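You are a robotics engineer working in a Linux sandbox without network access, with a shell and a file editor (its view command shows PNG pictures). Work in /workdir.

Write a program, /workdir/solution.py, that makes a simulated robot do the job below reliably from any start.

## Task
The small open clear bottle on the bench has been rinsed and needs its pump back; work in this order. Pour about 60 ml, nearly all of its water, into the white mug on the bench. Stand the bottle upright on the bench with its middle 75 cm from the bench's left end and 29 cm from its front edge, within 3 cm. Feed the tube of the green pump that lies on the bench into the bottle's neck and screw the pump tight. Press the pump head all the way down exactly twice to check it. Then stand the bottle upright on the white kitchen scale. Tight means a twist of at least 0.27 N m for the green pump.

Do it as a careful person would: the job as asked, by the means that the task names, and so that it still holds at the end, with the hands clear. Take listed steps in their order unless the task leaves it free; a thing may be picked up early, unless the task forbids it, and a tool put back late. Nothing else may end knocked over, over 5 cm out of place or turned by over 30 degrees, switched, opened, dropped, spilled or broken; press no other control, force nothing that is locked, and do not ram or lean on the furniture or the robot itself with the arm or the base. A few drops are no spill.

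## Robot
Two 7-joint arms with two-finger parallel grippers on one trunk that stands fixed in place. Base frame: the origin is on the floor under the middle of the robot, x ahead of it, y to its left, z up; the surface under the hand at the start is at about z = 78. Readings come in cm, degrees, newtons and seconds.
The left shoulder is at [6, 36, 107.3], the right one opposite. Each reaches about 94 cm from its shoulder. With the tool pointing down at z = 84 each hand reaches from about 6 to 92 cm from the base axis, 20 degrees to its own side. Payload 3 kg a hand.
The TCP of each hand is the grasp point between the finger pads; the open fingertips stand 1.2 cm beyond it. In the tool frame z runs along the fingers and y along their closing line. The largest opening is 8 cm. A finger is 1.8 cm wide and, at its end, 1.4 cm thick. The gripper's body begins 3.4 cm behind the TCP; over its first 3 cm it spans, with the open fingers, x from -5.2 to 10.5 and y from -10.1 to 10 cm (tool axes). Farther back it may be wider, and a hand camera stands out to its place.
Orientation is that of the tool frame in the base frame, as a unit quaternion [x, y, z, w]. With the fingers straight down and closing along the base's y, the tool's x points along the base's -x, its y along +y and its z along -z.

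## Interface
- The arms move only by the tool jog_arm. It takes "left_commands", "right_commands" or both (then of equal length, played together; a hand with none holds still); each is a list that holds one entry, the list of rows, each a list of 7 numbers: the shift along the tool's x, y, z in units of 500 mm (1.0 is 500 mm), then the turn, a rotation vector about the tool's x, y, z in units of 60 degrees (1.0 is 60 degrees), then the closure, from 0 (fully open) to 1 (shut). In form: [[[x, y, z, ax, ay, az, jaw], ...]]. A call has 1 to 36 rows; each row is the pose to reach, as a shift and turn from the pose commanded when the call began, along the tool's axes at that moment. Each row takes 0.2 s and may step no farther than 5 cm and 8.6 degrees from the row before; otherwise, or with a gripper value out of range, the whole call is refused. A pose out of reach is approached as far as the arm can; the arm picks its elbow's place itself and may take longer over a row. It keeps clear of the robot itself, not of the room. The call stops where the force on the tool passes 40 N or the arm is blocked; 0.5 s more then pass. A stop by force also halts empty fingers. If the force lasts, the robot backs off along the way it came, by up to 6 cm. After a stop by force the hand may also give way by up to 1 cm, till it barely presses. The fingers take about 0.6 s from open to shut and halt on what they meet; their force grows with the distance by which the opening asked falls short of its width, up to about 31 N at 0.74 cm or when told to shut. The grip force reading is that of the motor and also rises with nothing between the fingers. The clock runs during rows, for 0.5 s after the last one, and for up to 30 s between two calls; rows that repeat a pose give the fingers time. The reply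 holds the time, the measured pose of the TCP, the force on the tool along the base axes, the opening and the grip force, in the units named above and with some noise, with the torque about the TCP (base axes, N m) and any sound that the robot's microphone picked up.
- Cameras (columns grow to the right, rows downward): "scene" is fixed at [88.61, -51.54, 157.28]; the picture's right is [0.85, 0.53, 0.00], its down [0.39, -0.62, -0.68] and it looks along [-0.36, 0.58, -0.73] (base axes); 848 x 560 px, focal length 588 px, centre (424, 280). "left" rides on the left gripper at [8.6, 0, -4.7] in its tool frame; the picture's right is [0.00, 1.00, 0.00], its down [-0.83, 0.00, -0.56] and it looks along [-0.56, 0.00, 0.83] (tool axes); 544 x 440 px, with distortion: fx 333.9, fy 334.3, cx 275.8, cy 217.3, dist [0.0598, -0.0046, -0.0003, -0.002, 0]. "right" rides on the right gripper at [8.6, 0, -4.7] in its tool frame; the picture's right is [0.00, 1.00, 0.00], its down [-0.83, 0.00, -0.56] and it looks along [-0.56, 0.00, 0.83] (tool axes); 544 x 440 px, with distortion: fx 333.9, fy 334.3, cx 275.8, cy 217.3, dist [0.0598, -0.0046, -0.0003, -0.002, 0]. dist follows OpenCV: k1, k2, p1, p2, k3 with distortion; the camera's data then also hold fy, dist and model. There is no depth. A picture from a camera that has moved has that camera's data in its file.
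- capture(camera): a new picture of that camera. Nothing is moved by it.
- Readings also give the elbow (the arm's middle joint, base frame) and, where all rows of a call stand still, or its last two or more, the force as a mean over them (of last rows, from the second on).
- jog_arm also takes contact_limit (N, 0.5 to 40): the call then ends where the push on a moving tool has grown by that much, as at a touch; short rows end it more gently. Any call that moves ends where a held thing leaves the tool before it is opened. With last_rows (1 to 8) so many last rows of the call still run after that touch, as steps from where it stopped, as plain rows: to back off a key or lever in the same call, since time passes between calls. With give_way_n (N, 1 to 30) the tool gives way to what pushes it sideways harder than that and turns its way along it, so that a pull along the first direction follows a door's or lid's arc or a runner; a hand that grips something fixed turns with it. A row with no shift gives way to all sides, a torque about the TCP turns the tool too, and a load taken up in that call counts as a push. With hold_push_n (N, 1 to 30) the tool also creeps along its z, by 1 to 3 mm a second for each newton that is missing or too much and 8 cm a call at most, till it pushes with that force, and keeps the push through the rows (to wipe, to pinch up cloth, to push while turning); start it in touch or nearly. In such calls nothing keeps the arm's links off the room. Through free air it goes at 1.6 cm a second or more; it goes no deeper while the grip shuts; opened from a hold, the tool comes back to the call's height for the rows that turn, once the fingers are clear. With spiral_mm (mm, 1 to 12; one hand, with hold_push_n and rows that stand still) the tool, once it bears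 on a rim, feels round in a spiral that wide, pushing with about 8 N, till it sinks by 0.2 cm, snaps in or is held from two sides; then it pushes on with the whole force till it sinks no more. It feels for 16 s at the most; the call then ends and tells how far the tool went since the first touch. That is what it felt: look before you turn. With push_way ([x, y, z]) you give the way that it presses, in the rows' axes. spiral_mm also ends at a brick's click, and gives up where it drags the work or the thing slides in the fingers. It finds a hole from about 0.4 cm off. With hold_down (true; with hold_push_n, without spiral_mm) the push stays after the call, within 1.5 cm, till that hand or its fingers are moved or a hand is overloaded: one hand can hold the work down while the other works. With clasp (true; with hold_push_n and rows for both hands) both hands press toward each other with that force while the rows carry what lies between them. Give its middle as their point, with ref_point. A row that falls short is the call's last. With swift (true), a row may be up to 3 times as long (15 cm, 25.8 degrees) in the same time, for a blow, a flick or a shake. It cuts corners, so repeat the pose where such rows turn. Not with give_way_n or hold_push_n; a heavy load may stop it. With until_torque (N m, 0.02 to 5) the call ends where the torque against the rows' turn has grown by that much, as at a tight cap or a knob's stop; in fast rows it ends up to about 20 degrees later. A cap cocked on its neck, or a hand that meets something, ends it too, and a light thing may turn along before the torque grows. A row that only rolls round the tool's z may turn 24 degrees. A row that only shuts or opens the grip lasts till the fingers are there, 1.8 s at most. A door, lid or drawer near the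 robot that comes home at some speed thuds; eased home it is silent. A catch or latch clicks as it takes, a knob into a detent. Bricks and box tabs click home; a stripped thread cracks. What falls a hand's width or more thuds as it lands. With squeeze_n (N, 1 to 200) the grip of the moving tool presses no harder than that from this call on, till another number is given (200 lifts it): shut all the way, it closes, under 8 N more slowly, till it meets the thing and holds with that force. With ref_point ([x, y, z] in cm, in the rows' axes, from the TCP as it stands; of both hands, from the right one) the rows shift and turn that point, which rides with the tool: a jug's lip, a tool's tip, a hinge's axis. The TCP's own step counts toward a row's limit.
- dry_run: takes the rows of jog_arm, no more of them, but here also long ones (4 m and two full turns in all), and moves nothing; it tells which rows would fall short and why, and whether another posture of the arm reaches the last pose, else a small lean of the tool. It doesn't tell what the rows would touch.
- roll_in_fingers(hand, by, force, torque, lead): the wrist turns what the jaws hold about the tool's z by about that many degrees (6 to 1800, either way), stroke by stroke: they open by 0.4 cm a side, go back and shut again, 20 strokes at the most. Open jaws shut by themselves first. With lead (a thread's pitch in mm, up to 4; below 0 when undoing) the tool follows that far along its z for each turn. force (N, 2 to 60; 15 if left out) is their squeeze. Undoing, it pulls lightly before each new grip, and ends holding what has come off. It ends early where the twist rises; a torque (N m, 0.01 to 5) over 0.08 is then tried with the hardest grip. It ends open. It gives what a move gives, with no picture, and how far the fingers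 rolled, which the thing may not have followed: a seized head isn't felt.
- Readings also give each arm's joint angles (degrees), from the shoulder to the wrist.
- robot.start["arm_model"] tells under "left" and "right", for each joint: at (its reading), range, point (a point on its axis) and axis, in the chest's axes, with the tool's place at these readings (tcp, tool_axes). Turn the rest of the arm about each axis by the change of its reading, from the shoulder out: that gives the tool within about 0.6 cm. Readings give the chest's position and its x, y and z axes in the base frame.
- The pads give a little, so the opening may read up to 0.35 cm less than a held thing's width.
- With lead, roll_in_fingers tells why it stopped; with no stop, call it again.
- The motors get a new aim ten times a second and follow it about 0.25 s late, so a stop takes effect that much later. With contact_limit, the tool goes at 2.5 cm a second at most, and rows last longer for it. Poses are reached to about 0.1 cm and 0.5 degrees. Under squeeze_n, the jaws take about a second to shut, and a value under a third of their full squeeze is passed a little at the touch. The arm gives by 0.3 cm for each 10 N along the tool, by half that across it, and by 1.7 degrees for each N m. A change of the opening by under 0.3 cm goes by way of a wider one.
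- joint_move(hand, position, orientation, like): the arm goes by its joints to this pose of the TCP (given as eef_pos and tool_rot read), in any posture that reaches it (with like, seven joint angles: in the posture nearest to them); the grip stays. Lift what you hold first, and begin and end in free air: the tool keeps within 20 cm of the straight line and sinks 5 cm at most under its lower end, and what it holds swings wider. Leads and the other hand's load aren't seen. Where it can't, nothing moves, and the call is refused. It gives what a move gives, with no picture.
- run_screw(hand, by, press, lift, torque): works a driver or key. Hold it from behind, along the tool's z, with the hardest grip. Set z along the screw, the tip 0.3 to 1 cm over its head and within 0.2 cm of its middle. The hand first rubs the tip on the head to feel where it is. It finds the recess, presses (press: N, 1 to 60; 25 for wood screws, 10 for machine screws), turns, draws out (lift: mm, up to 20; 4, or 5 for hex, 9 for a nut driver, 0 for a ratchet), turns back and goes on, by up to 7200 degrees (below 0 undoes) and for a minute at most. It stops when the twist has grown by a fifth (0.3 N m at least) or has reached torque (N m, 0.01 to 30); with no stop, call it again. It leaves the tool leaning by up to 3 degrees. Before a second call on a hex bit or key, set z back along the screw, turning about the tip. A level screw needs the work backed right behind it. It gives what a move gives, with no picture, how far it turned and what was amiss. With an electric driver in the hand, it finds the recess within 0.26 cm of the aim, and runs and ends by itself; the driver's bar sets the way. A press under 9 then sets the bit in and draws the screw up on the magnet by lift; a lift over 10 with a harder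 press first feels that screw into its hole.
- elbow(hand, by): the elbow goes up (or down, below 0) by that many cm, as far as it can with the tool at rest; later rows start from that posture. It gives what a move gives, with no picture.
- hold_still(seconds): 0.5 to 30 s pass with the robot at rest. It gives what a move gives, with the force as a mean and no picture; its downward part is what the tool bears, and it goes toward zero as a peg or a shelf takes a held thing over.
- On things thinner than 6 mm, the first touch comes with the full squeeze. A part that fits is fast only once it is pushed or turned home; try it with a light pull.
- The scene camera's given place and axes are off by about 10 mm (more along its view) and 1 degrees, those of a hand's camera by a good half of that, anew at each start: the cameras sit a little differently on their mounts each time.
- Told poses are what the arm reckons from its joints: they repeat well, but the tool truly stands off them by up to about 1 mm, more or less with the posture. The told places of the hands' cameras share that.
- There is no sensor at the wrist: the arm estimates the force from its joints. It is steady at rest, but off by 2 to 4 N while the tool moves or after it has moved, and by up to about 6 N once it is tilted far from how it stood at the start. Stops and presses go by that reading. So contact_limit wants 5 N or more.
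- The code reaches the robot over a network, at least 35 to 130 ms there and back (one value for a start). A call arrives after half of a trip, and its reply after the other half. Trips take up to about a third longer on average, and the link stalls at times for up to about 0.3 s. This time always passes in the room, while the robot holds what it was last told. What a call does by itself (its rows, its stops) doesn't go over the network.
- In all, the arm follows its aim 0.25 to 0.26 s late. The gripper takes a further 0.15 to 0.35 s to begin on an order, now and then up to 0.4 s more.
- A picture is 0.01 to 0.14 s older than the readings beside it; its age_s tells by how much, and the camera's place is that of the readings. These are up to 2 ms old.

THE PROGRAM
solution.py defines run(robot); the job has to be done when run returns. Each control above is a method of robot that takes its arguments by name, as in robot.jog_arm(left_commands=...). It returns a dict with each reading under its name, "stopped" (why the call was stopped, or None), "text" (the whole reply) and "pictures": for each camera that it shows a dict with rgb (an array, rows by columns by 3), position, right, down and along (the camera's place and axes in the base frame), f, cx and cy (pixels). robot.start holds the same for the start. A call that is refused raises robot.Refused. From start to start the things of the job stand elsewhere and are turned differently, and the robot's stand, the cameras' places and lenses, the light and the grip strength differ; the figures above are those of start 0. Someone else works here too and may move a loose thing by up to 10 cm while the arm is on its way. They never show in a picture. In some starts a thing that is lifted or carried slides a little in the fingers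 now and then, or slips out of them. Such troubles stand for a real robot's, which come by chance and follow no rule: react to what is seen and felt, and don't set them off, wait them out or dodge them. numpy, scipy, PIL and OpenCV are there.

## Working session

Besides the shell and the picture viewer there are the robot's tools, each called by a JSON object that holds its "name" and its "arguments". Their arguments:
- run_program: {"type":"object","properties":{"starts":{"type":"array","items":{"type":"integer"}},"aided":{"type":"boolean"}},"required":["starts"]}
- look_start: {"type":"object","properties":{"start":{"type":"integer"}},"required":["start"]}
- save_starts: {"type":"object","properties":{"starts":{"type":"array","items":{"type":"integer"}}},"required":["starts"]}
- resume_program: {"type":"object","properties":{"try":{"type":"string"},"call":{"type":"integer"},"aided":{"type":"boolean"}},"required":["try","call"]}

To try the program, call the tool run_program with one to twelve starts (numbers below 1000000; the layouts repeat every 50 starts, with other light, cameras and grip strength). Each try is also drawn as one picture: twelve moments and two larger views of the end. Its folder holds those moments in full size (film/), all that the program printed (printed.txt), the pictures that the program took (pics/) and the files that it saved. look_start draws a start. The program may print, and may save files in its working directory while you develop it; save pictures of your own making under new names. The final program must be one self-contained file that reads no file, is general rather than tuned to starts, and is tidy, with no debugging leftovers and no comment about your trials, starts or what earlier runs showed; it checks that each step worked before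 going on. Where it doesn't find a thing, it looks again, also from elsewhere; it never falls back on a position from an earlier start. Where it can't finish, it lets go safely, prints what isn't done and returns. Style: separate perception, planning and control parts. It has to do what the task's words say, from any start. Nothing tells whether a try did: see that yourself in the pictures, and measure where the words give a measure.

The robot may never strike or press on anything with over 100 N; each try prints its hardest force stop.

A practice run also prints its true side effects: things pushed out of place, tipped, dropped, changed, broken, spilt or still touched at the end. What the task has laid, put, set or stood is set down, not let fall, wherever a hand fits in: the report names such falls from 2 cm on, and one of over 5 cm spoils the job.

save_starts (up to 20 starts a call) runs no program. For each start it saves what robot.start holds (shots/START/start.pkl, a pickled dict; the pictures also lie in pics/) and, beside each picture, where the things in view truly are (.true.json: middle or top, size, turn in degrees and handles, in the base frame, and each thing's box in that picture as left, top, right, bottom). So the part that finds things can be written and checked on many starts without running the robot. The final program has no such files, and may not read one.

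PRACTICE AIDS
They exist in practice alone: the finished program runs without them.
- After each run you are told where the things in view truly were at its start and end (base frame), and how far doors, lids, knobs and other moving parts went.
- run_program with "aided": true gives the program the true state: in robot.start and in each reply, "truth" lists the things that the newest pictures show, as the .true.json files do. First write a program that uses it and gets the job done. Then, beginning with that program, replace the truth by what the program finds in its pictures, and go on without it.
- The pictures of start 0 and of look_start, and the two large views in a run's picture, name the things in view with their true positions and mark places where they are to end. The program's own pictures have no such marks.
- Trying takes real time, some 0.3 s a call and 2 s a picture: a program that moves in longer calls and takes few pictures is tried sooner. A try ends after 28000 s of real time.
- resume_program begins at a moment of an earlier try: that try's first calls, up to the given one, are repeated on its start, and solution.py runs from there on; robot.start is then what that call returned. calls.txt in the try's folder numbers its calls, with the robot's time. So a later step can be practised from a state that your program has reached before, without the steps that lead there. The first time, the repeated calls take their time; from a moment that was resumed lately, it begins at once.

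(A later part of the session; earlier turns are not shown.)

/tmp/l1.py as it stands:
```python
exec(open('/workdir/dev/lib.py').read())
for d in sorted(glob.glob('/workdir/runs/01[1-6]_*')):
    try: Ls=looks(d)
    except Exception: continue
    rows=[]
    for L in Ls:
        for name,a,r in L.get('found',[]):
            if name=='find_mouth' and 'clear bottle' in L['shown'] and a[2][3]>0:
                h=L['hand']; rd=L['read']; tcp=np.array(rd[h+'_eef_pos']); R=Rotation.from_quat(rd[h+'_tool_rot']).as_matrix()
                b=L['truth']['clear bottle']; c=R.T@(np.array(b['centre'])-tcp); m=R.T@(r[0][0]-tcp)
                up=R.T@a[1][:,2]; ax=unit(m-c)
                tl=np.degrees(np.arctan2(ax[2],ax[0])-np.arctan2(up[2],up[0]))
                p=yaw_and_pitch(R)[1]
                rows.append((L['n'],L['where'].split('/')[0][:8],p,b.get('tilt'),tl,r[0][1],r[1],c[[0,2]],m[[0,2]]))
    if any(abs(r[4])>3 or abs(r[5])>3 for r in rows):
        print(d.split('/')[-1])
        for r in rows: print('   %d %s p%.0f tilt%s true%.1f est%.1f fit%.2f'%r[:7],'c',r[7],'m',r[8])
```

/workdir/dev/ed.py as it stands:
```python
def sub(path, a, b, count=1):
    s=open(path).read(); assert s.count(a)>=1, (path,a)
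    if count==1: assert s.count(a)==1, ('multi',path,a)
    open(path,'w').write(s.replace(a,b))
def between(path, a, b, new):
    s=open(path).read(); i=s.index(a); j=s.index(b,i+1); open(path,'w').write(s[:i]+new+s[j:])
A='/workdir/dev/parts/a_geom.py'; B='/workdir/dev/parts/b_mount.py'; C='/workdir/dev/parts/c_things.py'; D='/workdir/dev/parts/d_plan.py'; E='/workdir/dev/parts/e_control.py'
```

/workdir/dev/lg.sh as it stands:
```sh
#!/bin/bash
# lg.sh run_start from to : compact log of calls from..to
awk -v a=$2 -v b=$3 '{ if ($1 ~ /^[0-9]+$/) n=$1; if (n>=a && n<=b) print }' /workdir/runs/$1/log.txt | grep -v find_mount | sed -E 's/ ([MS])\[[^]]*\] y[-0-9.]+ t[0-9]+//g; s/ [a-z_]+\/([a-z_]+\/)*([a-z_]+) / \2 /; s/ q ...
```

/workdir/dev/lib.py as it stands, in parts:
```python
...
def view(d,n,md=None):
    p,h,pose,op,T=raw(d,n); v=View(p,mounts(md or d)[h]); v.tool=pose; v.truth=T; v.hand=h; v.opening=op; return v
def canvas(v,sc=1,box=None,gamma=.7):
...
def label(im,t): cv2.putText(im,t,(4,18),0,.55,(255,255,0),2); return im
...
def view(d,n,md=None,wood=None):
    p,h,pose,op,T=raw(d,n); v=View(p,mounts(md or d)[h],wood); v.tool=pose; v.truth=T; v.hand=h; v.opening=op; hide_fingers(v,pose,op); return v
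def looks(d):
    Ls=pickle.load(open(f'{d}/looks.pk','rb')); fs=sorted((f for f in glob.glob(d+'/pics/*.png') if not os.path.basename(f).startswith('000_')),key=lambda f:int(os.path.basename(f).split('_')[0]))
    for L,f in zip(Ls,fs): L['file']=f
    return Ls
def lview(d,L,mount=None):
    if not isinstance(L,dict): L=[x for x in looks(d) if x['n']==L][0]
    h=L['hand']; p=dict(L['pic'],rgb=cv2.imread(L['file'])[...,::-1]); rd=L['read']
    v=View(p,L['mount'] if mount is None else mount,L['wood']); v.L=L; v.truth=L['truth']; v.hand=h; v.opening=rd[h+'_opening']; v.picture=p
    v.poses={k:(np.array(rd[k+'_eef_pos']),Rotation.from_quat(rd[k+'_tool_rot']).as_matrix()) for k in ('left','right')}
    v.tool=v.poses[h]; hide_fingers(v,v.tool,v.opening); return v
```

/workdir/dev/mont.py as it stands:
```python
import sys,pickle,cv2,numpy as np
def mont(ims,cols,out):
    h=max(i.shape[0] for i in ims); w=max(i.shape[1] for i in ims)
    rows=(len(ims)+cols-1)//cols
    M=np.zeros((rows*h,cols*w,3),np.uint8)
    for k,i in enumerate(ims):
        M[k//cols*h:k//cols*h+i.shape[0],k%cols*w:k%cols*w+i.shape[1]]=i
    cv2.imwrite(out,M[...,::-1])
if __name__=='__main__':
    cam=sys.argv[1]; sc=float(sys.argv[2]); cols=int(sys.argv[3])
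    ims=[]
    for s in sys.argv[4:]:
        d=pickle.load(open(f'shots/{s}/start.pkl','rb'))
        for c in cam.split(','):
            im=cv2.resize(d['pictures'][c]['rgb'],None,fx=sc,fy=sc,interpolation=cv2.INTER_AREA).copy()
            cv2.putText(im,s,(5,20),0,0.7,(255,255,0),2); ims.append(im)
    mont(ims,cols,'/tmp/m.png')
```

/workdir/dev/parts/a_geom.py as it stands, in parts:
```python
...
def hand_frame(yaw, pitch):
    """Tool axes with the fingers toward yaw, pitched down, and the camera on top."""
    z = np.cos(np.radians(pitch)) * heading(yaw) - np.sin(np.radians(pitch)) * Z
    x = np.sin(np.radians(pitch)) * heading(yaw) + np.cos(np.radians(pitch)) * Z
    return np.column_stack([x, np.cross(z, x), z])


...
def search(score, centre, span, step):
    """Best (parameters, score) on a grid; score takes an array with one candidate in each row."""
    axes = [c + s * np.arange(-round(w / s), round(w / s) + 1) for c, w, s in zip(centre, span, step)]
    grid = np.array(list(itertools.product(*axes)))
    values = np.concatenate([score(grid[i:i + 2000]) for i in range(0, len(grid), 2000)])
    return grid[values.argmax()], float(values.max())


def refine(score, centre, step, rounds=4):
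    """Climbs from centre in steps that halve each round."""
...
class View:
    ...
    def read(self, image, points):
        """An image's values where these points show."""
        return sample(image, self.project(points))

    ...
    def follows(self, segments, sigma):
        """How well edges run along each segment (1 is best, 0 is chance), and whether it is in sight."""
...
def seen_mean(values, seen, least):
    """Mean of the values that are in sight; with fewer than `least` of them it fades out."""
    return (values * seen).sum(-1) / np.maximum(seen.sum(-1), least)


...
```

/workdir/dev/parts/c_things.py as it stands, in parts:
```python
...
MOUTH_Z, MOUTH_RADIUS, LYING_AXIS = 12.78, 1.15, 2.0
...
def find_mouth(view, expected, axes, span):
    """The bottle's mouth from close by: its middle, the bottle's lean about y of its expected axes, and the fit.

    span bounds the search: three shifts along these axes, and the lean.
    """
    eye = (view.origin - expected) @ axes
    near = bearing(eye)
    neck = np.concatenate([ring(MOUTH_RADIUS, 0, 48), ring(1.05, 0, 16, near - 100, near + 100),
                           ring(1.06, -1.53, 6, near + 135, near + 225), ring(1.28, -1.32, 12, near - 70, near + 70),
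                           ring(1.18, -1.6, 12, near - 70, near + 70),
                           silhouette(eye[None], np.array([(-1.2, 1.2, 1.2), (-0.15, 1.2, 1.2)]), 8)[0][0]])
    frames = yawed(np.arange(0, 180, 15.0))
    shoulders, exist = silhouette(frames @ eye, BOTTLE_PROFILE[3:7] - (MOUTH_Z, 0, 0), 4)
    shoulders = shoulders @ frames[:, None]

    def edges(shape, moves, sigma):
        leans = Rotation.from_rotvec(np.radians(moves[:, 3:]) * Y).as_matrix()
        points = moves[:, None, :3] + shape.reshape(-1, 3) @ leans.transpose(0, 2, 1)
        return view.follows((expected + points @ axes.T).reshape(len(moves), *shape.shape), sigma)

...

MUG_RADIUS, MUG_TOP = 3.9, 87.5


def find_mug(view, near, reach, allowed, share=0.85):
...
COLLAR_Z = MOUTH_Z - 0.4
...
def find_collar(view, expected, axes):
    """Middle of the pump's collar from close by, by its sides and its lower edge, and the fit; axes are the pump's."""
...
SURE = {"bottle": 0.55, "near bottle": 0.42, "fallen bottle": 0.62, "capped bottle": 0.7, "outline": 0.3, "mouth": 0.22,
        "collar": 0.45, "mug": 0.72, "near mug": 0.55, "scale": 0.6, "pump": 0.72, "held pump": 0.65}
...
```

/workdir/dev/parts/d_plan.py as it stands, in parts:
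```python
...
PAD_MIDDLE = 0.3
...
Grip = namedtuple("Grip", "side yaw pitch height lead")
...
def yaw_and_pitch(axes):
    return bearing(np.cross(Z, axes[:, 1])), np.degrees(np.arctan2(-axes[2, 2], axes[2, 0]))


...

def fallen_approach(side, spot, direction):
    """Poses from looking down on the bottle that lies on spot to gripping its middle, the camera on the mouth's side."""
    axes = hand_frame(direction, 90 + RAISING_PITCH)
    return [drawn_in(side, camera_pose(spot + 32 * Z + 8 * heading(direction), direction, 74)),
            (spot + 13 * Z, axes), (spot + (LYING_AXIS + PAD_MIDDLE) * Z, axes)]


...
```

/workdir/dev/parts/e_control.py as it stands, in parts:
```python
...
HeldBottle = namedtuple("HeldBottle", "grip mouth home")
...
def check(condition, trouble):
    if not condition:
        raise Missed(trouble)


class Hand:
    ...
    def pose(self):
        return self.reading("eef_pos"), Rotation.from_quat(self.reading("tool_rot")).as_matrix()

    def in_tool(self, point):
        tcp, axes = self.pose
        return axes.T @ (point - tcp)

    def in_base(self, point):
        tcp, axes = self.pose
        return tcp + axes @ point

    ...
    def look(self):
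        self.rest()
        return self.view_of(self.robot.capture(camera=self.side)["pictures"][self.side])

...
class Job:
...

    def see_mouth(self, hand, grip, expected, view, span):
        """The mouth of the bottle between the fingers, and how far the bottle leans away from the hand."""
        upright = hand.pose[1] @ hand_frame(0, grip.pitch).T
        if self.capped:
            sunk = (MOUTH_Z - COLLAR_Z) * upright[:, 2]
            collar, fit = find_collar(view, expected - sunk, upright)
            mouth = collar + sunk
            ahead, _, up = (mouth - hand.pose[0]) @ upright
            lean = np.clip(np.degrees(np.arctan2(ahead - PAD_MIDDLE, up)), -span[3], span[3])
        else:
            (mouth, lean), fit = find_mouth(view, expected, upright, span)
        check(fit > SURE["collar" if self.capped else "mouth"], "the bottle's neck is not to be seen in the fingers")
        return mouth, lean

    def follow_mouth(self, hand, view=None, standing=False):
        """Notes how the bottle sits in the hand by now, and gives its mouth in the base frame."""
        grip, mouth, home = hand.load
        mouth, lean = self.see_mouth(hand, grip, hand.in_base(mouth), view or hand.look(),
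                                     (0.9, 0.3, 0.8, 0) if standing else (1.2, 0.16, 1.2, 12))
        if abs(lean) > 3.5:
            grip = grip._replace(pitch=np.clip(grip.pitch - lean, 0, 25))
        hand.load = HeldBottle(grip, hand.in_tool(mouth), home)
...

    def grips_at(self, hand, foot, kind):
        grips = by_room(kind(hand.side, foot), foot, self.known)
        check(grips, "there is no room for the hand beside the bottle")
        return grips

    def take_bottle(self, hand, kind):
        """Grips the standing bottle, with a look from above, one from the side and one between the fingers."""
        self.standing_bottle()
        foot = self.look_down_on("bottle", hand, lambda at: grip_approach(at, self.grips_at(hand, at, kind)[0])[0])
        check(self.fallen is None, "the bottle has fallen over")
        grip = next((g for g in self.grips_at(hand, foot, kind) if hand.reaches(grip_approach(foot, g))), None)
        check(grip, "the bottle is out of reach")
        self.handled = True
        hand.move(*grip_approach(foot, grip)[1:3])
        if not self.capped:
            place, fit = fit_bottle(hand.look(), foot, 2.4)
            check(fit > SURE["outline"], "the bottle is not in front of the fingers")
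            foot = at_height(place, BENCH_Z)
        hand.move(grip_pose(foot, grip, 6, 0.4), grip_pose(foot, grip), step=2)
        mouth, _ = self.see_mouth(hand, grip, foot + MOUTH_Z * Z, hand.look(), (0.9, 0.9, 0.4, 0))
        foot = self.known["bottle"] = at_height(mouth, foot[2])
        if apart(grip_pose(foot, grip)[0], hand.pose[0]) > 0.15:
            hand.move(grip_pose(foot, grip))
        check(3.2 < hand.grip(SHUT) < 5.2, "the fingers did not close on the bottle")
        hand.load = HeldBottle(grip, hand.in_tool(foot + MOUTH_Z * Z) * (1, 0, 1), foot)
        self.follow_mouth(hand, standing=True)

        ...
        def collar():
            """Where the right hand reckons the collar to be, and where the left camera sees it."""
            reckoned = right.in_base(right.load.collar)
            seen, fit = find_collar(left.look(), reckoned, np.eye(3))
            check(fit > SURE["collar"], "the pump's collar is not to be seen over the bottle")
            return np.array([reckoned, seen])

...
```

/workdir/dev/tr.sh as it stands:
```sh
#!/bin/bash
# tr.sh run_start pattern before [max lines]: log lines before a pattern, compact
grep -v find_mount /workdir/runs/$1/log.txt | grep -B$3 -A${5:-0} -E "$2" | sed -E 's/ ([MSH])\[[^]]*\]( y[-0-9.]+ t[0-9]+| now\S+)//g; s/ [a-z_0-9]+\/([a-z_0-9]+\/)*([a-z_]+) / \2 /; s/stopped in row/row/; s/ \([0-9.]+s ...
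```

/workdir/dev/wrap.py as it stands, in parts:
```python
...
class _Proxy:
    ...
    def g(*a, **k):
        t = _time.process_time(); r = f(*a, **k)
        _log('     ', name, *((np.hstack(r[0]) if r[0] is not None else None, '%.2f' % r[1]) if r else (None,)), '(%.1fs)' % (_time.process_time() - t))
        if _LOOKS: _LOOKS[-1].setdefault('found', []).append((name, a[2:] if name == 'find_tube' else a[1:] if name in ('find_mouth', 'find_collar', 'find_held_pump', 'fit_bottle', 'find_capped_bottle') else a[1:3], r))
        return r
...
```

```bash
cd /workdir && sed -i "s/and a\[2\]\[3\]>0:/and len(a[2])>3 and a[2][3]>0:/" /tmp/l1.py && python /tmp/l1.py | head -150
```

```text
012_start50
   26 pour p8 tilt0 true1.5 est-3.0 fit0.39 c [-0.07  0.29] m [ 6.1  -0.41]
   30 pour p23 tilt25 true1.3 est-4.5 fit0.37 c [-0.01  0.29] m [ 6.13 -0.44]
   33 pour p46 tilt52 true5.5 est1.5 fit0.31 c [-0.08  0.31] m [ 6.16 -0.46]
   39 stand_on p27 tilt28 true5.8 est2.0 fit0.38 c [-0.1  0.3] m [ 6.14 -0.44]
   43 stand_on p12 tilt4 true6.4 est2.0 fit0.36 c [-0.11  0.29] m [ 6.09 -0.38]
   46 stand_on p12 tilt4 true5.4 est1.5 fit0.38 c [-0.07  0.28] m [ 6.14 -0.49]
012_start60
   28 pour p8 tilt0 true1.7 est-3.5 fit0.36 c [-0.15  0.27] m [ 6.08 -0.41]
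   32 pour p23 tilt25 true3.1 est-2.0 fit0.34 c [-0.12  0.21] m [ 6.08 -0.32]
   35 pour p42 tilt50 true1.0 est0.5 fit0.35 c [-0.15  0.24] m [ 6.17 -0.54]
   41 stand_on p22 tilt25 true2.6 est-2.5 fit0.34 c [-0.09  0.26] m [ 6.06 -0.32]
014_start50
   26 pour p8 tilt0 true1.5 est0.0 fit0.38 c [-0.1   0.33] m [ 6.12 -0.37]
   30 pour p22 tilt24 true1.4 est-2.5 fit0.37 c [-0.14  0.4 ] m [ 6.09 -0.33]
   33 pour p41 tilt49 true-0.0 est0.0 fit0.32 c [-0.06  0.35] m [ 6.2  -0.53]
   39 stand_on p23 tilt25 true2.3 est-4.0 fit0.36 c [-0.12  0.31] m [ 6.06 -0.3 ]
   43 stand_on p12 tilt4 true6.0 est-0.5 fit0.37 c [-0.13  0.38] m [ 6.02 -0.27]
   46 stand_on p12 tilt4 true6.8 est-0.5 fit0.36 c [-0.15  0.3 ] m [ 6.02 -0.26]
014_start56
   26 pour p8 tilt0 true-0.2 est-1.0 fit0.40 c [-0.    0.35] m [ 6.27 -0.56]
   30 pour p22 tilt25 true1.7 est-3.5 fit0.30 c [0.02 0.33] m [ 6.2  -0.35]
   33 pour p46 tilt52 true3.9 est4.0 fit0.30 c [-0.    0.28] m [ 6.32 -0.56]
   39 stand_on p22 tilt25 true1.0 est-0.0 fit0.27 c [0.03 0.36] m [ 6.21 -0.34]
   43 stand_on p8 tilt0 true0.4 est0.5 fit0.35 c [0.01 0.28] m [ 6.27 -0.5 ]
   46 stand_on p8 tilt0 true-0.6 est0.0 fit0.37 c [0.01 0.33] m [ 6.32 -0.57]
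014_start63
   26 pour p8 tilt0 true1.6 est3.0 fit0.40 c [-0.05  0.16] m [ 6.16 -0.54]
   30 pour p23 tilt25 true2.1 est1.0 fit0.40 c [-0.03  0.25] m [ 6.13 -0.38]
   33 pour p42 tilt50 true1.7 est3.5 fit0.38 c [-0.01  0.45] m [ 6.26 -0.25]
   39 stand_on p23 tilt25 true2.5 est2.0 fit0.38 c [-0.02  0.43] m [ 6.16 -0.17]
   43 stand_on p8 tilt1 true2.7 est2.0 fit0.38 c [-0.04  0.39] m [ 6.2  -0.19]
   46 stand_on p8 tilt1 true1.9 est2.0 fit0.39 c [-0.05  0.44] m [ 6.21 -0.22]
014_start73
   24 pour p8 tilt0 true0.9 est0.0 fit0.53 c [-0.09  0.28] m [ 6.21 -0.5 ]
   28 pour p22 tilt25 true0.8 est2.5 fit0.39 c [-0.18  0.31] m [ 6.17 -0.49]
   31 pour p42 tilt50 true1.9 est-2.0 fit0.41 c [-0.14  0.31] m [ 6.11 -0.35]
   37 stand_on p23 tilt26 true1.8 est3.0 fit0.38 c [-0.31  0.36] m [ 5.99 -0.32]
   41 stand_on p8 tilt2 true2.8 est2.0 fit0.42 c [-0.35  0.29] m [ 5.99 -0.29]
   44 stand_on p8 tilt2 true1.6 est2.0 fit0.41 c [-0.3   0.39] m [ 6.02 -0.32]
015_start100
   25 pour p8 tilt2 true2.7 est3.5 fit0.40 c [-0.14  0.24] m [ 6.18 -0.34]
   29 pour p23 tilt26 true3.0 est-0.0 fit0.35 c [-0.18  0.26] m [ 6.18 -0.3 ]
   32 pour p42 tilt52 true3.9 est0.0 fit0.34 c [-0.14  0.3 ] m [ 6.12 -0.14]
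   38 hover p23 tilt27 true3.9 est0.0 fit0.36 c [-0.2  0.3] m [ 6.11 -0.15]
   42 set_down p8 tilt2 true3.7 est1.5 fit0.37 c [-0.19  0.32] m [ 6.13 -0.15]
   45 set_down p8 tilt2 true3.9 est1.0 fit0.37 c [-0.13  0.28] m [ 6.13 -0.17]
   106 lift_bot p0 tilt0 true2.1 est-1.5 fit0.48 c [0.28 0.27] m [6.56 0.5 ]
015_start103
   25 pour p7 tilt0 true2.4 est0.0 fit0.37 c [-0.05  0.38] m [ 6.1  -0.22]
   29 pour p23 tilt25 true2.3 est-0.5 fit0.33 c [-0.11  0.38] m [ 6.14 -0.24]
   32 pour p42 tilt50 true3.0 est-1.0 fit0.30 c [-0.13  0.36] m [ 6.11 -0.19]
   38 hover p23 tilt26 true2.3 est-0.5 fit0.32 c [-0.12  0.36] m [ 6.15 -0.26]
   42 set_down p8 tilt1 true1.3 est-1.0 fit0.37 c [-0.11  0.37] m [ 6.19 -0.37]
   45 set_down p8 tilt1 true0.8 est0.0 fit0.38 c [-0.08  0.42] m [ 6.18 -0.37]
   107 lift_bot p0 tilt0 true0.7 est-0.5 fit0.48 c [0.11 0.06] m [6.43 0.14]
015_start104
   24 pour p8 tilt0 true1.6 est-0.5 fit0.48 c [-0.04  0.16] m [ 6.11 -0.52]
   28 pour p22 tilt25 true0.8 est2.0 fit0.39 c [-0.09  0.18] m [ 6.16 -0.61]
   31 pour p42 tilt50 true2.1 est-5.0 fit0.36 c [-0.17  0.2 ] m [ 6.14 -0.45]
   37 hover p28 tilt28 true7.7 est0.0 fit0.36 c [-0.15  0.22] m [ 6.05 -0.35]
   41 set_down p13 tilt5 true6.3 est0.5 fit0.41 c [-0.03  0.28] m [ 6.09 -0.45]
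   44 set_down p13 tilt5 true6.5 est0.5 fit0.43 c [-0.09  0.25] m [ 6.09 -0.45]
   104 lift_bot p-0 tilt0 true1.0 est-0.5 fit0.47 c [0.25 0.21] m [6.55 0.31]
015_start105
   25 pour p8 tilt0 true0.2 est-6.5 fit0.49 c [-0.05  0.24] m [ 6.09 -0.59]
   29 pour p29 tilt29 true7.1 est0.5 fit0.57 c [-0.1   0.19] m [ 6.15 -0.62]
   32 pour p48 tilt54 true7.2 est0.0 fit0.49 c [-0.11  0.17] m [ 6.13 -0.63]
   38 hover p29 tilt29 true7.1 est0.5 fit0.55 c [-0.04  0.23] m [ 6.09 -0.56]
   42 set_down p15 tilt7 true6.2 est1.5 fit0.54 c [-0.01  0.28] m [ 6.16 -0.62]
   45 set_down p15 tilt7 true6.4 est3.5 fit0.52 c [0.03 0.24] m [ 6.18 -0.64]
   105 lift_bot p0 tilt0 true-0.5 est0.5 fit0.45 c [0.13 0.33] m [6.41 0.28]
015_start107
   29 pour p8 tilt0 true-1.4 est11.0 fit0.14 c [-2.89  0.79] m [ 6.99 -0.85]
   51 pour p8 tilt0 true0.3 est-13.0 fit0.33 c [0.07 0.31] m [ 6.14 -0.52]
   55 pour p35 tilt34 true11.0 est-1.5 fit0.31 c [0.02 0.43] m [ 6.18 -0.66]
   58 pour p55 tilt58 true11.0 est4.5 fit0.34 c [-0.01  0.43] m [ 6.28 -0.68]
   64 hover p31 tilt30 true7.3 est0.5 fit0.32 c [0.02 0.47] m [ 6.25 -0.54]
   68 set_down p16 tilt8 true7.9 est0.5 fit0.40 c [0.1  0.49] m [ 6.19 -0.43]
   71 set_down p17 tilt8 true8.1 est-2.0 fit0.40 c [0.07 0.41] m [ 6.15 -0.49]
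   130 hover p0 tilt0 true0.1 est0.0 fit0.52 c [0.27 0.22] m [6.52 0.23]
   134 set_down p0 tilt0 true2.6 est-2.0 fit0.39 c [0.2  0.25] m [6.41 0.53]
   137 set_down p-0 tilt1 true2.0 est-2.5 fit0.41 c [0.17 0.24] m [6.45 0.47]
015_start116
   25 pour p8 tilt0 true1.2 est-1.0 fit0.46 c [-0.   0.2] m [ 6.23 -0.55]
   29 pour p23 tilt25 true0.5 est-0.0 fit0.40 c [0.02 0.1 ] m [ 6.31 -0.73]
   32 pour p42 tilt50 true-0.1 est0.0 fit0.38 c [-0.01  0.16] m [ 6.33 -0.74]
   38 hover p23 tilt25 true3.1 est-2.5 fit0.39 c [0.   0.12] m [ 6.19 -0.41]
   42 set_down p8 tilt0 true-0.4 est0.0 fit0.44 c [0.02 0.22] m [ 6.29 -0.71]
   45 set_down p8 tilt0 true1.3 est-4.0 fit0.44 c [-0.01  0.16] m [ 6.22 -0.57]
   107 lift_bot p-0 tilt0 true-0.6 est-1.0 fit0.50 c [0.15 0.38] m [6.52 0.32]
015_start117
   25 pour p8 tilt0 true2.0 est0.0 fit0.43 c [-0.02  0.2 ] m [ 6.18 -0.46]
   29 pour p23 tilt25 true0.0 est3.5 fit0.38 c [0.03 0.25] m [ 6.28 -0.62]
   32 pour p41 tilt50 true0.6 est1.0 fit0.36 c [-0.06  0.26] m [ 6.24 -0.57]
   38 hover p23 tilt25 true0.6 est3.0 fit0.38 c [0.   0.18] m [ 6.28 -0.63]
   42 set_down p8 tilt1 true0.2 est1.0 fit0.43 c [-0.05  0.26] m [ 6.26 -0.62]
   45 set_down p8 tilt0 true0.7 est1.0 fit0.44 c [-0.07  0.19] m [ 6.26 -0.62]
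   107 lift_bot p0 tilt0 true1.7 est-2.5 fit0.44 c [0.25 0.22] m [6.56 0.41]
015_start119
   26 pour p8 tilt0 true0.8 est2.0 fit0.40 c [-0.2   0.21] m [ 6.28 -0.61]
   30 pour p23 tilt25 true0.3 est1.5 fit0.35 c [-0.13  0.24] m [ 6.28 -0.63]
   33 pour p41 tilt50 true0.8 est2.0 fit0.35 c [-0.14  0.21] m [ 6.25 -0.6 ]
   39 hover p23 tilt25 true1.7 est-2.5 fit0.34 c [-0.15  0.26] m [ 6.15 -0.44]
   43 set_down p8 tilt0 true1.7 est-4.0 fit0.38 c [-0.13  0.23] m [ 6.16 -0.47]
   46 set_down p11 tilt4 true6.1 est0.5 fit0.36 c [-0.16  0.19] m [ 6.16 -0.46]
   108 lift_bot p-0 tilt0 true0.9 est-0.5 fit0.41 c [0.24 0.22] m [6.58 0.32]
016_start111
   26 pour p8 tilt0 true1.6 est0.5 fit0.43 c [-0.05  0.11] m [ 6.2  -0.59]
   30 pour p23 tilt25 true0.8 est0.5 fit0.32 c [-0.07  0.15] m [ 6.23 -0.64]
   33 pour p41 tilt50 true1.3 est2.0 fit0.36 c [-0.06  0.14] m [ 6.23 -0.61]
   39 stand_on p23 tilt25 true1.3 est0.0 fit0.28 c [-0.1   0.11] m [ 6.23 -0.63]
   43 stand_on p8 tilt0 true4.2 est-2.0 fit0.35 c [-0.13  0.07] m [ 6.09 -0.33]
   46 stand_on p8 tilt0 true4.0 est-1.0 fit0.32 c [-0.13  0.1 ] m [ 6.08 -0.34]
   49 stand_on p8 tilt0 true1.9 est1.0 fit0.38 c [-0.07  0.06] m [ 6.21 -0.61]
016_start112
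   28 pour p8 tilt5 true5.7 est2.5 fit0.42 c [-0.2   0.74] m [6.06 0.49]
   32 pour p23 tilt28 true7.6 est1.5 fit0.36 c [-0.2   0.75] m [6.  0.7]
   35 pour p42 tilt52 true7.4 est2.0 fit0.36 c [-0.21  0.74] m [6.01 0.68]
   41 stand_on p23 tilt29 true7.2 est2.0 fit0.36 c [-0.16  0.83] m [6.07 0.73]
   45 stand_on p8 tilt6 true6.4 est4.0 fit0.42 c [-0.18  0.91] m [6.18 0.73]
   48 stand_on p8 tilt6 true2.3 est0.5 fit0.44 c [-0.2   0.94] m [6.15 0.75]
   51 stand_on p5 tilt3 true2.3 est0.5 fit0.44 c [-0.14  0.91] m [6.17 0.73]
016_start113
   28 pour p8 tilt0 true0.3 est-0.5 fit0.37 c [0.06 0.3 ] m [ 6.22 -0.54]
   32 pour p23 tilt25 true0.1 est-1.5 fit0.33 c [0.02 0.31] m [ 6.24 -0.55]
   35 pour p42 tilt50 true2.7 est-6.0 fit0.29 c [-0.44  0.36] m [ 5.6 -0.2]
   41 stand_on p29 tilt29 true9.5 est1.5 fit0.32 c [-0.52  0.43] m [ 5.43 -0.04]
   45 stand_on p14 tilt8 true13.5 est1.0 fit0.27 c [-0.54  0.37] m [5.39 0.32]
   48 stand_on p14 tilt8 true11.3 est0.0 fit0.30 c [-0.52  0.44] m [5.43 0.16]
   51 stand_on p14 tilt8 true11.6 est-0.5 fit0.30 c [-0.51  0.36] m [5.49 0.11]
   73 stand_on p-0 tilt0 true0.1 est-0.5 fit0.38 c [0.27 0.52] m [6.59 0.52]
   77 stand_on p0 tilt0 true-0.1 est-0.5 fit0.39 c [0.26 0.55] m [6.59 0.53]
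   80 stand_on p0 tilt0 true0.4 est-0.5 fit0.40 c [0.28 0.5 ] m [6.58 0.54]
   83 stand_on p-0 tilt0 true8.7 est12.5 fit0.39 c [0.23 0.5 ] m [6.79 1.51]
016_start115
   24 pour p8 tilt0 true1.0 est-0.5 fit0.44 c [-0.03  0.19] m [ 6.18 -0.58]
   28 pour p22 tilt25 true1.0 est-3.5 fit0.40 c [-0.09  0.23] m [ 6.19 -0.54]
   31 pour p45 tilt52 true5.0 est0.5 fit0.40 c [-0.08  0.17] m [ 6.19 -0.54]
   37 stand_on p26 tilt27 true4.9 est1.0 fit0.36 c [-0.09  0.19] m [ 6.18 -0.54]
   41 stand_on p11 tilt3 true5.6 est3.5 fit0.45 c [-0.13  0.18] m [ 6.17 -0.47]
   44 stand_on p11 tilt3 true3.9 est1.5 fit0.41 c [-0.06  0.22] m [ 6.22 -0.61]
   47 stand_on p11 tilt3 true5.2 est3.5 fit0.42 c [-0.07  0.19] m [ 6.22 -0.51]
```

```bash
cd /workdir && cp -r dev/parts /tmp/parts_bak_016 && cat > /tmp/e2.py <<'E'
exec(open('/workdir/dev/ed.py').read())
sub(C,'''    """The bottle's mouth from close by: its middle, the bottle's lean about y of its expected axes, and the fit.

    span bounds the search: three shifts along these axes, and the lean.
    """
''','''    """Middle of the bottle's mouth from close by, and the fit; span bounds the search along the bottle's axes."""
''')
between(C,'    def edges(shape, moves, sigma):','\n\nMUG_RADIUS, MUG_TOP','''    def edges(shape, shifts, sigma):
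        points = expected + (shifts[:, None] + shape.reshape(-1, 3)) @ axes.T
        return view.follows(points.reshape(len(shifts), *shape.shape), sigma)

    def fit(sigma, whole):
        def score(shifts):
            value = seen_mean(*edges(neck, shifts, sigma), 80)
            if whole:
                values, seen = edges(shoulders, shifts, sigma + 1)
                value = 0.7 * value + 0.3 * seen_mean(values, seen * exist, 14).max(1)
            return value - 0.03 * np.linalg.norm(shifts, axis=1)
        return score

    step = np.array([0.1, 0.08, 0.08])
    starts = [search(fit(4, False), [0, 0, height], [*span[:2], span[2] / 5], step)[0]
              for height in np.linspace(-0.8, 0.8, 5) * span[2]]
    shift, _ = max((refine(fit(2, True), start, step / 2, 1) for start in starts), key=lambda found: found[1])
    shift, quality = refine(fit(1, True), shift, step / 4, 2)
    return expected + axes @ shift, quality
''')
between(E,'    def see_mouth(','    def grips_at(','''    def see_mouth(self, hand, grip, expected, view, span):
        """The mouth of the bottle between the fingers; under the pump it is told by the collar."""
        upright = hand.pose[1] @ hand_frame(0, grip.pitch).T
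        sunk = self.capped * (MOUTH_Z - COLLAR_Z) * upright[:, 2]
        seen, fit = find_collar(view, expected - sunk, upright) if self.capped else find_mouth(
            view, expected, upright, span)
        check(fit > SURE["collar" if self.capped else "mouth"], "the bottle's neck is not to be seen in the fingers")
        return seen + sunk

    def follow_mouth(self, hand, view=None, standing=False):
        """Notes how the bottle sits in the hand by now, and gives its mouth in the base frame."""
        grip, mouth, home = hand.load
        mouth = self.see_mouth(hand, grip, hand.in_base(mouth), view or hand.look(),
                               (0.9, 0.3, 0.8) if standing else (1.6, 0.16, 1.2))
        lean = lean_in_fingers(grip, hand.in_tool(mouth))
        if abs(lean) > 5 and not standing:
            grip = grip._replace(pitch=np.clip(grip.pitch - lean + 3 * np.sign(lean), 0, 25))
        hand.load = HeldBottle(grip, hand.in_tool(mouth), home)
        return mouth

''')
sub(E,"mouth, _ = self.see_mouth(hand, grip, foot + MOUTH_Z * Z, hand.look(), (0.9, 0.9, 0.4, 0))","mouth = self.see_mouth(hand, grip, foot + MOUTH_Z * Z, hand.look(), (0.9, 0.9, 0.4))")
sub(D,'def fallen_approach(','''def lean_in_fingers(grip, mouth):
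    """How far the held bottle, with its mouth there in the tool's axes, has swung about the pads, away from the hand."""
    ahead, _, up = hand_frame(0, grip.pitch) @ mouth
    return np.degrees(np.arctan2(ahead - PAD_MIDDLE, up))


def fallen_approach(''')
E
python /tmp/e2.py; cat > /tmp/l2.py <<'E'
exec(open('/workdir/dev/lib.py').read())
from multiprocessing import Pool
def one(d):
    try: Ls=looks(d)
    except Exception: return []
    rows=[]; prev=None
    for L in Ls:
        for name,a,r in L.get('found',[]):
            if name=='find_mouth' and len(a[2])>3 and 'mount' in L:
                h=L['hand']; rd=L['read']; tcp=np.array(rd[h+'_eef_pos']); R=Rotation.from_quat(rd[h+'_tool_rot']).as_matrix()
                if a[2][3]==0:
                    prev=R.T@(r[0][0]-tcp); p0=yaw_and_pitch(R)[1]; g=Grip(h,0,round(p0/8)*8,0,0); m0=prev; continue
                v=lview(d,L); m,f=find_mouth(v,tcp+R@prev,R@hand_frame(0,g.pitch).T,(1.6,.16,1.2))
                prev=R.T@(m-tcp); lean=lean_in_fingers(g,prev)
                c=R.T@(np.array(L['truth']['clear bottle']['centre'])-tcp)
                rows.append((d.split('/')[-1],L['n'],L['truth']['clear bottle'].get('tilt'),lean,f,r[1],prev-m0,c))
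    return rows
if __name__=='__main__':
    with Pool(2) as p: R=sum(p.map(one,sorted(glob.glob('/workdir/runs/01[2-6]_*'))),[])
    print(len(R),'lean pct',np.percentile([r[3] for r in R],[1,10,50,90,99]),'fit',np.percentile([r[4] for r in R],[1,10,50]),np.percentile([r[5] for r in R],[1,10,50]))
    for r in R:
        if abs(r[3])>4 or r[4]<.27 or np.linalg.norm(r[6])>.45: print('%s %d tilt%s lean%.1f fit%.2f old%.2f'%r[:6],r[6],r[7])
E
python /tmp/l2.py
```

```text
251 lean pct [-1.81 -0.66  0.46  3.07 11.94] fit [0.27 0.32 0.38] [0.27 0.33 0.39]
012_start51 31 tilt50 lean4.2 fit0.48 old0.49 [-0.05 -0.04  0.22] [-0.1   0.03  0.43]
012_start51 37 tilt25 lean4.2 fit0.43 old0.45 [-0.09 -0.06  0.23] [-0.05  0.    0.52]
012_start56 39 tilt25 lean4.3 fit0.32 old0.31 [0.1  0.01 0.42] [ 0.05 -0.04  0.64]
014_start62 29 tilt0 lean-0.7 fit0.16 old0.16 [-0.65 -0.    0.02] [-6.45  0.    1.25]
014_start62 55 tilt25 lean1.6 fit0.36 old0.36 [-0.94  0.    0.21] [-0.99  0.02  0.44]
014_start62 58 tilt50 lean2.4 fit0.31 old0.33 [-0.99  0.05  0.29] [-1.    0.03  0.44]
014_start62 64 tilt25 lean2.2 fit0.35 old0.37 [-0.98  0.03  0.26] [-0.98  0.01  0.43]
014_start62 68 tilt0 lean2.2 fit0.37 old0.39 [-1.02  0.03  0.27] [-0.99  0.04  0.42]
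014_start62 71 tilt0 lean2.7 fit0.36 old0.39 [-1.02  0.04  0.32] [-1.01 -0.04  0.41]
015_start100 25 tilt2 lean4.6 fit0.35 old0.40 [-0.25 -0.02  0.58] [-0.14  0.08  0.24]
015_start100 29 tilt26 lean3.5 fit0.34 old0.35 [-0.18  0.02  0.45] [-0.18  0.02  0.26]
015_start100 32 tilt52 lean3.7 fit0.34 old0.34 [-0.18  0.04  0.48] [-0.14 -0.    0.3 ]
015_start100 38 tilt27 lean3.9 fit0.36 old0.36 [-0.2   0.09  0.5 ] [-0.2   0.06  0.3 ]
015_start100 42 tilt2 lean4.3 fit0.37 old0.37 [-0.21  0.06  0.55] [-0.19  0.08  0.32]
015_start100 45 tilt2 lean4.2 fit0.37 old0.37 [-0.21  0.05  0.53] [-0.13  0.06  0.28]
015_start107 29 tilt0 lean-3.3 fit0.14 old0.14 [-0.57  0.22 -0.21] [-2.89  0.06  0.79]
016_start108 69 tilt2 lean2.2 fit0.40 old0.42 [0.1  0.11 0.44] [ 0.   -0.02  0.35]
016_start108 76 tilt2 lean2.7 fit0.42 old0.43 [0.08 0.09 0.49] [ 0.   -0.05  0.32]
016_start108 79 tilt2 lean2.7 fit0.42 old0.42 [0.08 0.1  0.49] [-0.03  0.01  0.32]
016_start112 28 tilt5 lean9.4 fit0.38 old0.42 [0.01 0.11 1.12] [-0.2   0.01  0.74]
016_start112 32 tilt28 lean12.2 fit0.36 old0.36 [-0.07  0.11  1.41] [-0.2   0.02  0.75]
016_start112 35 tilt52 lean11.4 fit0.34 old0.36 [-0.04  0.11  1.33] [-0.21 -0.03  0.74]
016_start112 41 tilt29 lean13.0 fit0.35 old0.36 [-0.02  0.07  1.51] [-0.16 -0.03  0.83]
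016_start112 45 tilt6 lean12.4 fit0.35 old0.42 [0.08 0.05 1.44] [-0.18  0.06  0.91]
016_start112 48 tilt6 lean11.7 fit0.37 old0.44 [0.12 0.05 1.37] [-0.2  -0.01  0.94]
016_start112 51 tilt3 lean11.6 fit0.38 old0.44 [0.13 0.03 1.36] [-0.14  0.06  0.91]
016_start113 35 tilt50 lean0.2 fit0.28 old0.29 [-0.44 -0.01  0.09] [-0.44  0.04  0.36]
016_start113 41 tilt29 lean0.4 fit0.34 old0.32 [-0.48 -0.02  0.11] [-0.52  0.02  0.43]
016_start113 45 tilt8 lean5.0 fit0.27 old0.27 [-0.66  0.07  0.58] [-0.54  0.01  0.37]
016_start113 48 tilt8 lean4.3 fit0.33 old0.30 [-0.57 -0.02  0.51] [-0.52 -0.07  0.44]
016_start113 51 tilt8 lean3.9 fit0.33 old0.30 [-0.54  0.02  0.47] [-0.51 -0.    0.36]
016_start113 83 tilt0 lean5.8 fit0.33 old0.39 [ 0.56 -0.09  0.45] [ 0.23 -0.09  0.5 ]
```

```bash
cd /workdir && cat > /tmp/l3.py <<'E'
exec(open('/workdir/dev/lib.py').read())
for d in sorted(glob.glob('/workdir/runs/01[1-6]_*')):
    try: Ls=looks(d)
    except Exception: continue
    v=[np.hstack(r[0])[[0,2,3]] for L in Ls for n,a,r in L.get('found',[]) if n=='find_held_pump']
    if len(v)>1:
        v=np.array(v); s=np.abs(v-v[0]).max(0)
        if s[0]>.15 or s[1]>.15 or s[2]>4: print(d.split('/')[-1],len(v),s)
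        else: print('.',end='')
E
python /tmp/l3.py; for s in 011_start56 012_start56 012_start62 012_start60 015_start107 016_start109 016_start112; do ls -d runs/$s 2>/dev/null; done; grep -l "slipped\|left the tool" runs/*/log.txt
```

```text
...011_start73 9 [0.33 0.17 0.55]
..012_start55 10 [0.19 0.15 0.33]
....014_start51 7 [0.15 0.12 3.16]
...014_start62 5 [0.08 0.12 4.22]
014_start63 5 [0.29 0.1  1.08]
..016_start108 5 [0.08 0.07 5.51]
..016_start112 7 [0.44 0.14 4.29]
016_start113 8 [0.1  0.31 5.11]
016_start115 11 [ 4.6   4.77 22.04]
.runs/011_start56
runs/012_start56
runs/012_start62
runs/012_start60
runs/015_start107
runs/016_start109
runs/016_start112
runs/012_start60/log.txt
runs/014_start51/log.txt
runs/016_start106/log.txt
runs/016_start108/log.txt
runs/016_start109/log.txt
runs/016_start110/log.txt
runs/016_start111/log.txt
runs/016_start112/log.txt
runs/016_start113/log.txt
runs/016_start118/log.txt
```

```bash
cd /workdir && python dev/rep.py 016 | cut -c1-220; grep -h "^fault" runs/016*/printed.txt | tr '\n' ' '; W=200 dev/tr.sh 016_start113 "slipped" 12 20 3; echo; W=200 dev/tr.sh 014_start51 "slipped|left the tool" 5 10 1
```

```text
016_start106 lower0 spiral0 seg0 twist  press 
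     !!!!! TROUBLE Missed('what the right hand held has slipped') 
     !!!!! TROUBLE Missed('the left arm fell short') 
     !!!!! TROUBLE Missed('the left arm fell short') 
     !!!!! TROUBLE Missed('the left arm fell short') 
     !!!!! TROUBLE Missed('the left arm fell short') 
      [('48', 'stand_on_bench/stand_at_goal/hover', "heard: thud'")]
016_start108 lower1 spiral1 seg28 twist -0.00 0.21 0.36 drift0.1 tilt1 yaw+2 press 95.20/8 94.55/16* 94.37/19 94.37/24 96.10/-3 95.18/10 94.56/16* 94.35/17 94.35/21 96.13/-2
     !!!!! TROUBLE Missed('what the right hand held has slipped') 
016_start109 lower0 spiral0 seg0 twist  press 
     !!!!! TROUBLE Missed('what the right hand held has slipped') 
     !!!!! TROUBLE Missed('what the right hand held has slipped') 
     !!!!! TROUBLE Missed('there is no room for the hand beside the bottle') 
     !!!!! TROUBLE Missed('the fingers met something on their way to the fallen bottle') 
     !!!!! TROUBLE Missed('there is no room for the hand beside the bottle') 
     !!!!! TROUBLE Missed('there is no room for the hand beside the bottle') 
016_start110 lower1 spiral1 seg31 twist 0.13 0.52 drift0.0 tilt1 yaw+1 press 95.21/9 94.61/15* 94.41/17 94.37/21 96.15/-2 95.19/9 94.59/15* 94.42/16 94.37/19 96.17/-2
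     !!!!! TROUBLE Missed('what the left hand held has slipped') 
     !!!!! TROUBLE Missed('the fallen bottle is out of reach') 
     !!!!! TROUBLE Missed('the fallen bottle is out of reach') 
     !!!!! TROUBLE Missed('the fallen bottle is out of reach') 
     !!!!! TROUBLE Missed('the fallen bottle is out of reach') 
      [('240', 'stand_on_scale/hover', "heard: thud'")]
016_start111 lower1 spiral1 seg29 twist 0.18 0.30 0.50 drift0.1 tilt1 yaw+1 press 95.17/8 94.54/15* 94.37/17 94.36/21 96.10/-0 95.16/11 94.54/16* 94.37/18 94.36/22 96.08/1
     !!!!! TROUBLE Missed('what the left hand held has slipped') 
     !!!!! TROUBLE Missed('the bottle has fallen over') 
016_start112 lower1 spiral1 seg26 twist 0.16 0.33 0.37 drift0.2 tilt2 yaw-11 press 95.23/10 94.66/16* 94.45/17 94.40/20 96.23/-1 95.27/11 94.66/15* 94.44/16 94.38/20 96.21/-1
     !!!!! TROUBLE Missed('what the right hand held has slipped') 
016_start113 lower1 spiral0 seg29 twist 0.14 0.19 0.20 0.19 0.42 drift0.2 tilt1 yaw-28 press 95.18/9 94.52/15* 94.32/16 94.31/22 96.06/-1 95.15/9 94.51/14* 94.34/17 94.34/20 96.08/-1
     !!!!! TROUBLE Missed('the bottle stands off its place') 
     !!!!! TROUBLE Missed('what the right hand held has slipped') 
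     !!!!! TROUBLE Missed('the pump is not between the fingers') 
      [('125', 'feed_tube/insert_pump/lower_tube', "heard: thud'")]
016_start115 lower2 spiral1 seg33 twist 0.20 0.15 0.62 drift0.1 tilt1 yaw-1 press 95.18/8 94.55/14* 94.39/16 94.38/21 96.17/-1 95.22/9 94.55/15* 94.36/16 94.35/22 96.22/-1
     !!!!! TROUBLE Missed('the pump sits badly in the fingers') 
016_start118 lower0 spiral0 seg0 twist  press 
     !!!!! TROUBLE Missed('what the right hand held has slipped') 
     !!!!! TROUBLE Missed('the pump is not to be seen') 
     !!!!! TROUBLE Missed('the bottle is not to be seen') 
     !!!!! TROUBLE Missed('the bottle is not to be seen') 
     !!!!! TROUBLE Missed('the bottle is not to be seen') 
016_start120 lower0 spiral0 seg0 twist  press 
     !!!!! TROUBLE Missed('the pump is not under the fingers') 
     !!!!! TROUBLE Missed('the pump is not under the fingers') 
     !!!!! TROUBLE Missed('the pump is not under the fingers') 
     !!!!! TROUBLE Missed('the pump is not under the fingers') 
     !!!!! TROUBLE Missed('the pump is not under the fingers') 
fault empty fault empty fault emptyhigh fault capped fault cappedscale fault pumplow fault pumphigh fault pumpin fault pumptip fault capped  find_mouth [66.08 4.25 91.34 0. ] 0.34
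122 LOOK follow_mouth left B[65.8 4.7 84.4] y-17.0 t0 P[ 62.9 -18.1 98.7] y74.0 t0
 find_mouth [66.08 4.25 91.35 0. ] 0.36
124 LOOK see_pump right B[65.8 4.7 84.4] y-17.0 t0 P[ 62.9 -18.1 98.7] y74.0 t0
 find_held_pump [ 0.03 0. 0.12 12.38] 0.95
##### FAULT pumphigh
125 t188.5 lower_tube R 3 [ 62.79 -18.27 104.02] y70 p14 q [ 6 8 -4 129 97 65 44] F [0.0, -0.2, 0.0] op 7.21 0.1 ['heard: thud'] 
126 t190.3 lower_tube R 3 [ 62.79 -18.27 104.02] y70 p14 q [ 6 8 -4 129 97 65 44] F [-0.1, 0.1, 0.0] op 0.0 27.3 
127 t192.4 lower_tube R 8 [ 66.18 4.17 105.15] y124 p14 q [15 48 3 67 68 98 62] F [-1.6, -1.5, 0.5] op 0.0 27.3 
128 rest lower_tube TL [0.12, 0.15, -0.24] TR [0.06, -0.16, 0.02] FL [2.4, -0.5, 2.4] FR [-0.9, -1.8, -0.1]
130 LOOK insert_pump left B[65.8 4.7 84.4] y-17.0 t0 P[ 77.4 -14.6 79.8] y-46.0 t93
 find_collar [66.21 2.95 90.3 ] 0.08
!!!!! TROUBLE Missed('what the right hand held has slipped') 
131 t196.6 clear_right R 1 {'sq': 200} [ 66.25 4.16 105.06] y123 p14 q [15 48 3 67 68 97 62] F [-1.3, -1.6, 0.1] op 7.96 0.1 
132 t201.6 clear_right R 22 [ 44.19 -52.19 120.05] y-180 p90 q [ 17 -32 -32 126 -16 83 -8] F [0.0, 0.2, 0.2] op 7.96 0.0 
133 t202.7 let_go L 1 {'sq': 200} [65.66 4.9 84.19] y-60 p-0 q [ -2 45 20 114 128 65 9] F [1.2, 0.4, 3.9] op 8.0 0.2 

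 find_collar [60.67 4. 90.7 ] 0.63
117 t168.1 feed_tube R 1 {'sq': 200} [60.68 4.35 90.96] y130 p11 q [15 55 6 74 64 96 48] F [2.6, 0.9, 1.9] op 4.64 0.0 
119 LOOK follow_mouth left B[60.6 4.5 84.4] y-24.0 t0 P[60.6 4.5 85.6] y129.0 t0
 find_collar [60.58 4.48 90.93] 0.82
120 t170.3 screw_tight R 1 [61.02 4.35 90.84] y130 p14 q [16 55 5 74 63 95 49] F [1.3, 1.0, 1.8] op 4.64 0.1 ('Tz', 0.96, 0.49) 
121 t172.5 screw_tight R 1 {'sq': 30} [60.96 4.36 90.97] y130 p14 q [16 54 5 74 62 95 49] F [0.5, 1.2, 2.4] op 2.77 26.7 ('Tz', 0.77, 0.52) STOP row 1 (right hand): the held thing left the tool; the c
122 t174.0 stroke R 5 [60.88 4.27 90.93] y107 p14 q [15 41 7 98 80 73 42] F [0.0, 0.8, 2.3] op 2.77 26.1 ('Tz', 0.81, 0.42) 
```

```bash
cd /workdir && W=200 dev/lg.sh 016_start118 96 112; ls runs/016_start118/ runs/016_start118/film; cat > /tmp/p3.py <<'E'
exec(open('/workdir/dev/lib.py').read())
d='/workdir/runs/016_start118'
ims=[]
for L in looks(d):
    if 100<L['n']<=116:
        v=lview(d,L); im,draw=canvas(v,1); ims.append(label(im,str(L['n'])))
mont(ims,3,'/tmp/m.png')
E
python /tmp/p3.py
```

```text
96 t144.4 lower_tube R 13 {'cl': 6} [61.25 -0.46 96.36] y129 p13 F [-3.3, -0.2, 1.9] op 0.0 29.5 STOP row 12 (right hand): the force on the tool changed by as much as was asked; the
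97 rest lower_tube TL [0.1, -0.15, 0.33] TR [0.03, -0.28, -0.18] FL [-1.8, -1.2, -1.2] FR [-3.3, 0.3, 2.8]
99 LOOK insert_pump left B[61.1 -0.3 84.4] y-95.0 t0 P[61.7 -0.3 86.2] y176.0 t10 H[60.1 0.2 94.5] now-0.0
 find_collar [60.88 -0.34 91.36] 0.41
!!!!! TROUBLE Missed('what the right hand held has slipped') 
100 t148.7 _let_go2/let_go/clear_right R 1 {'sq': 200} [61.27 -0.49 96.32] y129 p13 F [-4.5, 0.8, 0.3] op 7.97 0.1 
101 t154.0 _let_go2/let_go/clear_right R 24 [ 44.03 -52.03 120. ] y180 p90 F [-1.0, -0.7, 0.4] op 7.97 0.0 
102 t155.2 _let_go2/let_go L 1 {'sq': 200} [61. -0.16 84.24] y-60 p-0 F [0.7, 0.1, -0.5] op 7.99 0.0 
103 t160.3 _let_go2/let_go L 23 [ 50.96 27.72 111.2 ] y-134 p71 F [0.7, -0.8, 0.6] op 7.99 0.2 
104 t162.2 _let_go2/let_go L 7 [ 43.96 51.98 120.02] y-180 p90 F [2.1, 0.2, -1.3] op 7.99 0.0 
105 t165.0 look_down_on R 10 [ 53.22 -14.91 102.57] y-180 p74 F [-0.6, -2.0, 1.1] op 7.97 0.0 
107 LOOK look_down_on right B[61.1 -0.3 84.4] y-95.0 t0 P[61.7 -0.3 86.2] y176.0 t10 H[60.1 0.2 94.5] now-0.0
 find_pump None 0.00
108 t168.8 make_room R 11 [ 43.99 -52.03 120.11] y-180 p90 F [0.4, -0.4, 1.3] op 7.97 0.1 
109 t171.4 survey L 10 [ 62.93 13.65 121.21] y-180 p74 F [-0.4, 0.8, 1.0] op 7.99 0.0 
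111 LOOK survey left B[61.1 -0.3 84.4] y-95.0 t0 P[61.7 -0.3 86.2] y176.0 t10 H[60.1 0.2 94.5] now-0.0
 find_pump [ 62.32 -3.78 271.42 -145.79] 0.59
112 t175.9 make_room L 10 [ 44.34 51.97 120.14] y180 p90 F [1.1, 2.6, 0.5] op 7.99 0.0 
runs/016_start118/:
calls.txt
film
film.png
log.txt
looks.pk
pics
printed.txt
solution.py

runs/016_start118/film:
00_0s.png
01_24s.png
02_56s.png
03_84s.png
04_109s.png
05_135s.png
06_162s.png
07_204s.png
08_255s.png
09_317s.png
10_396s.png
11_483s.png
```

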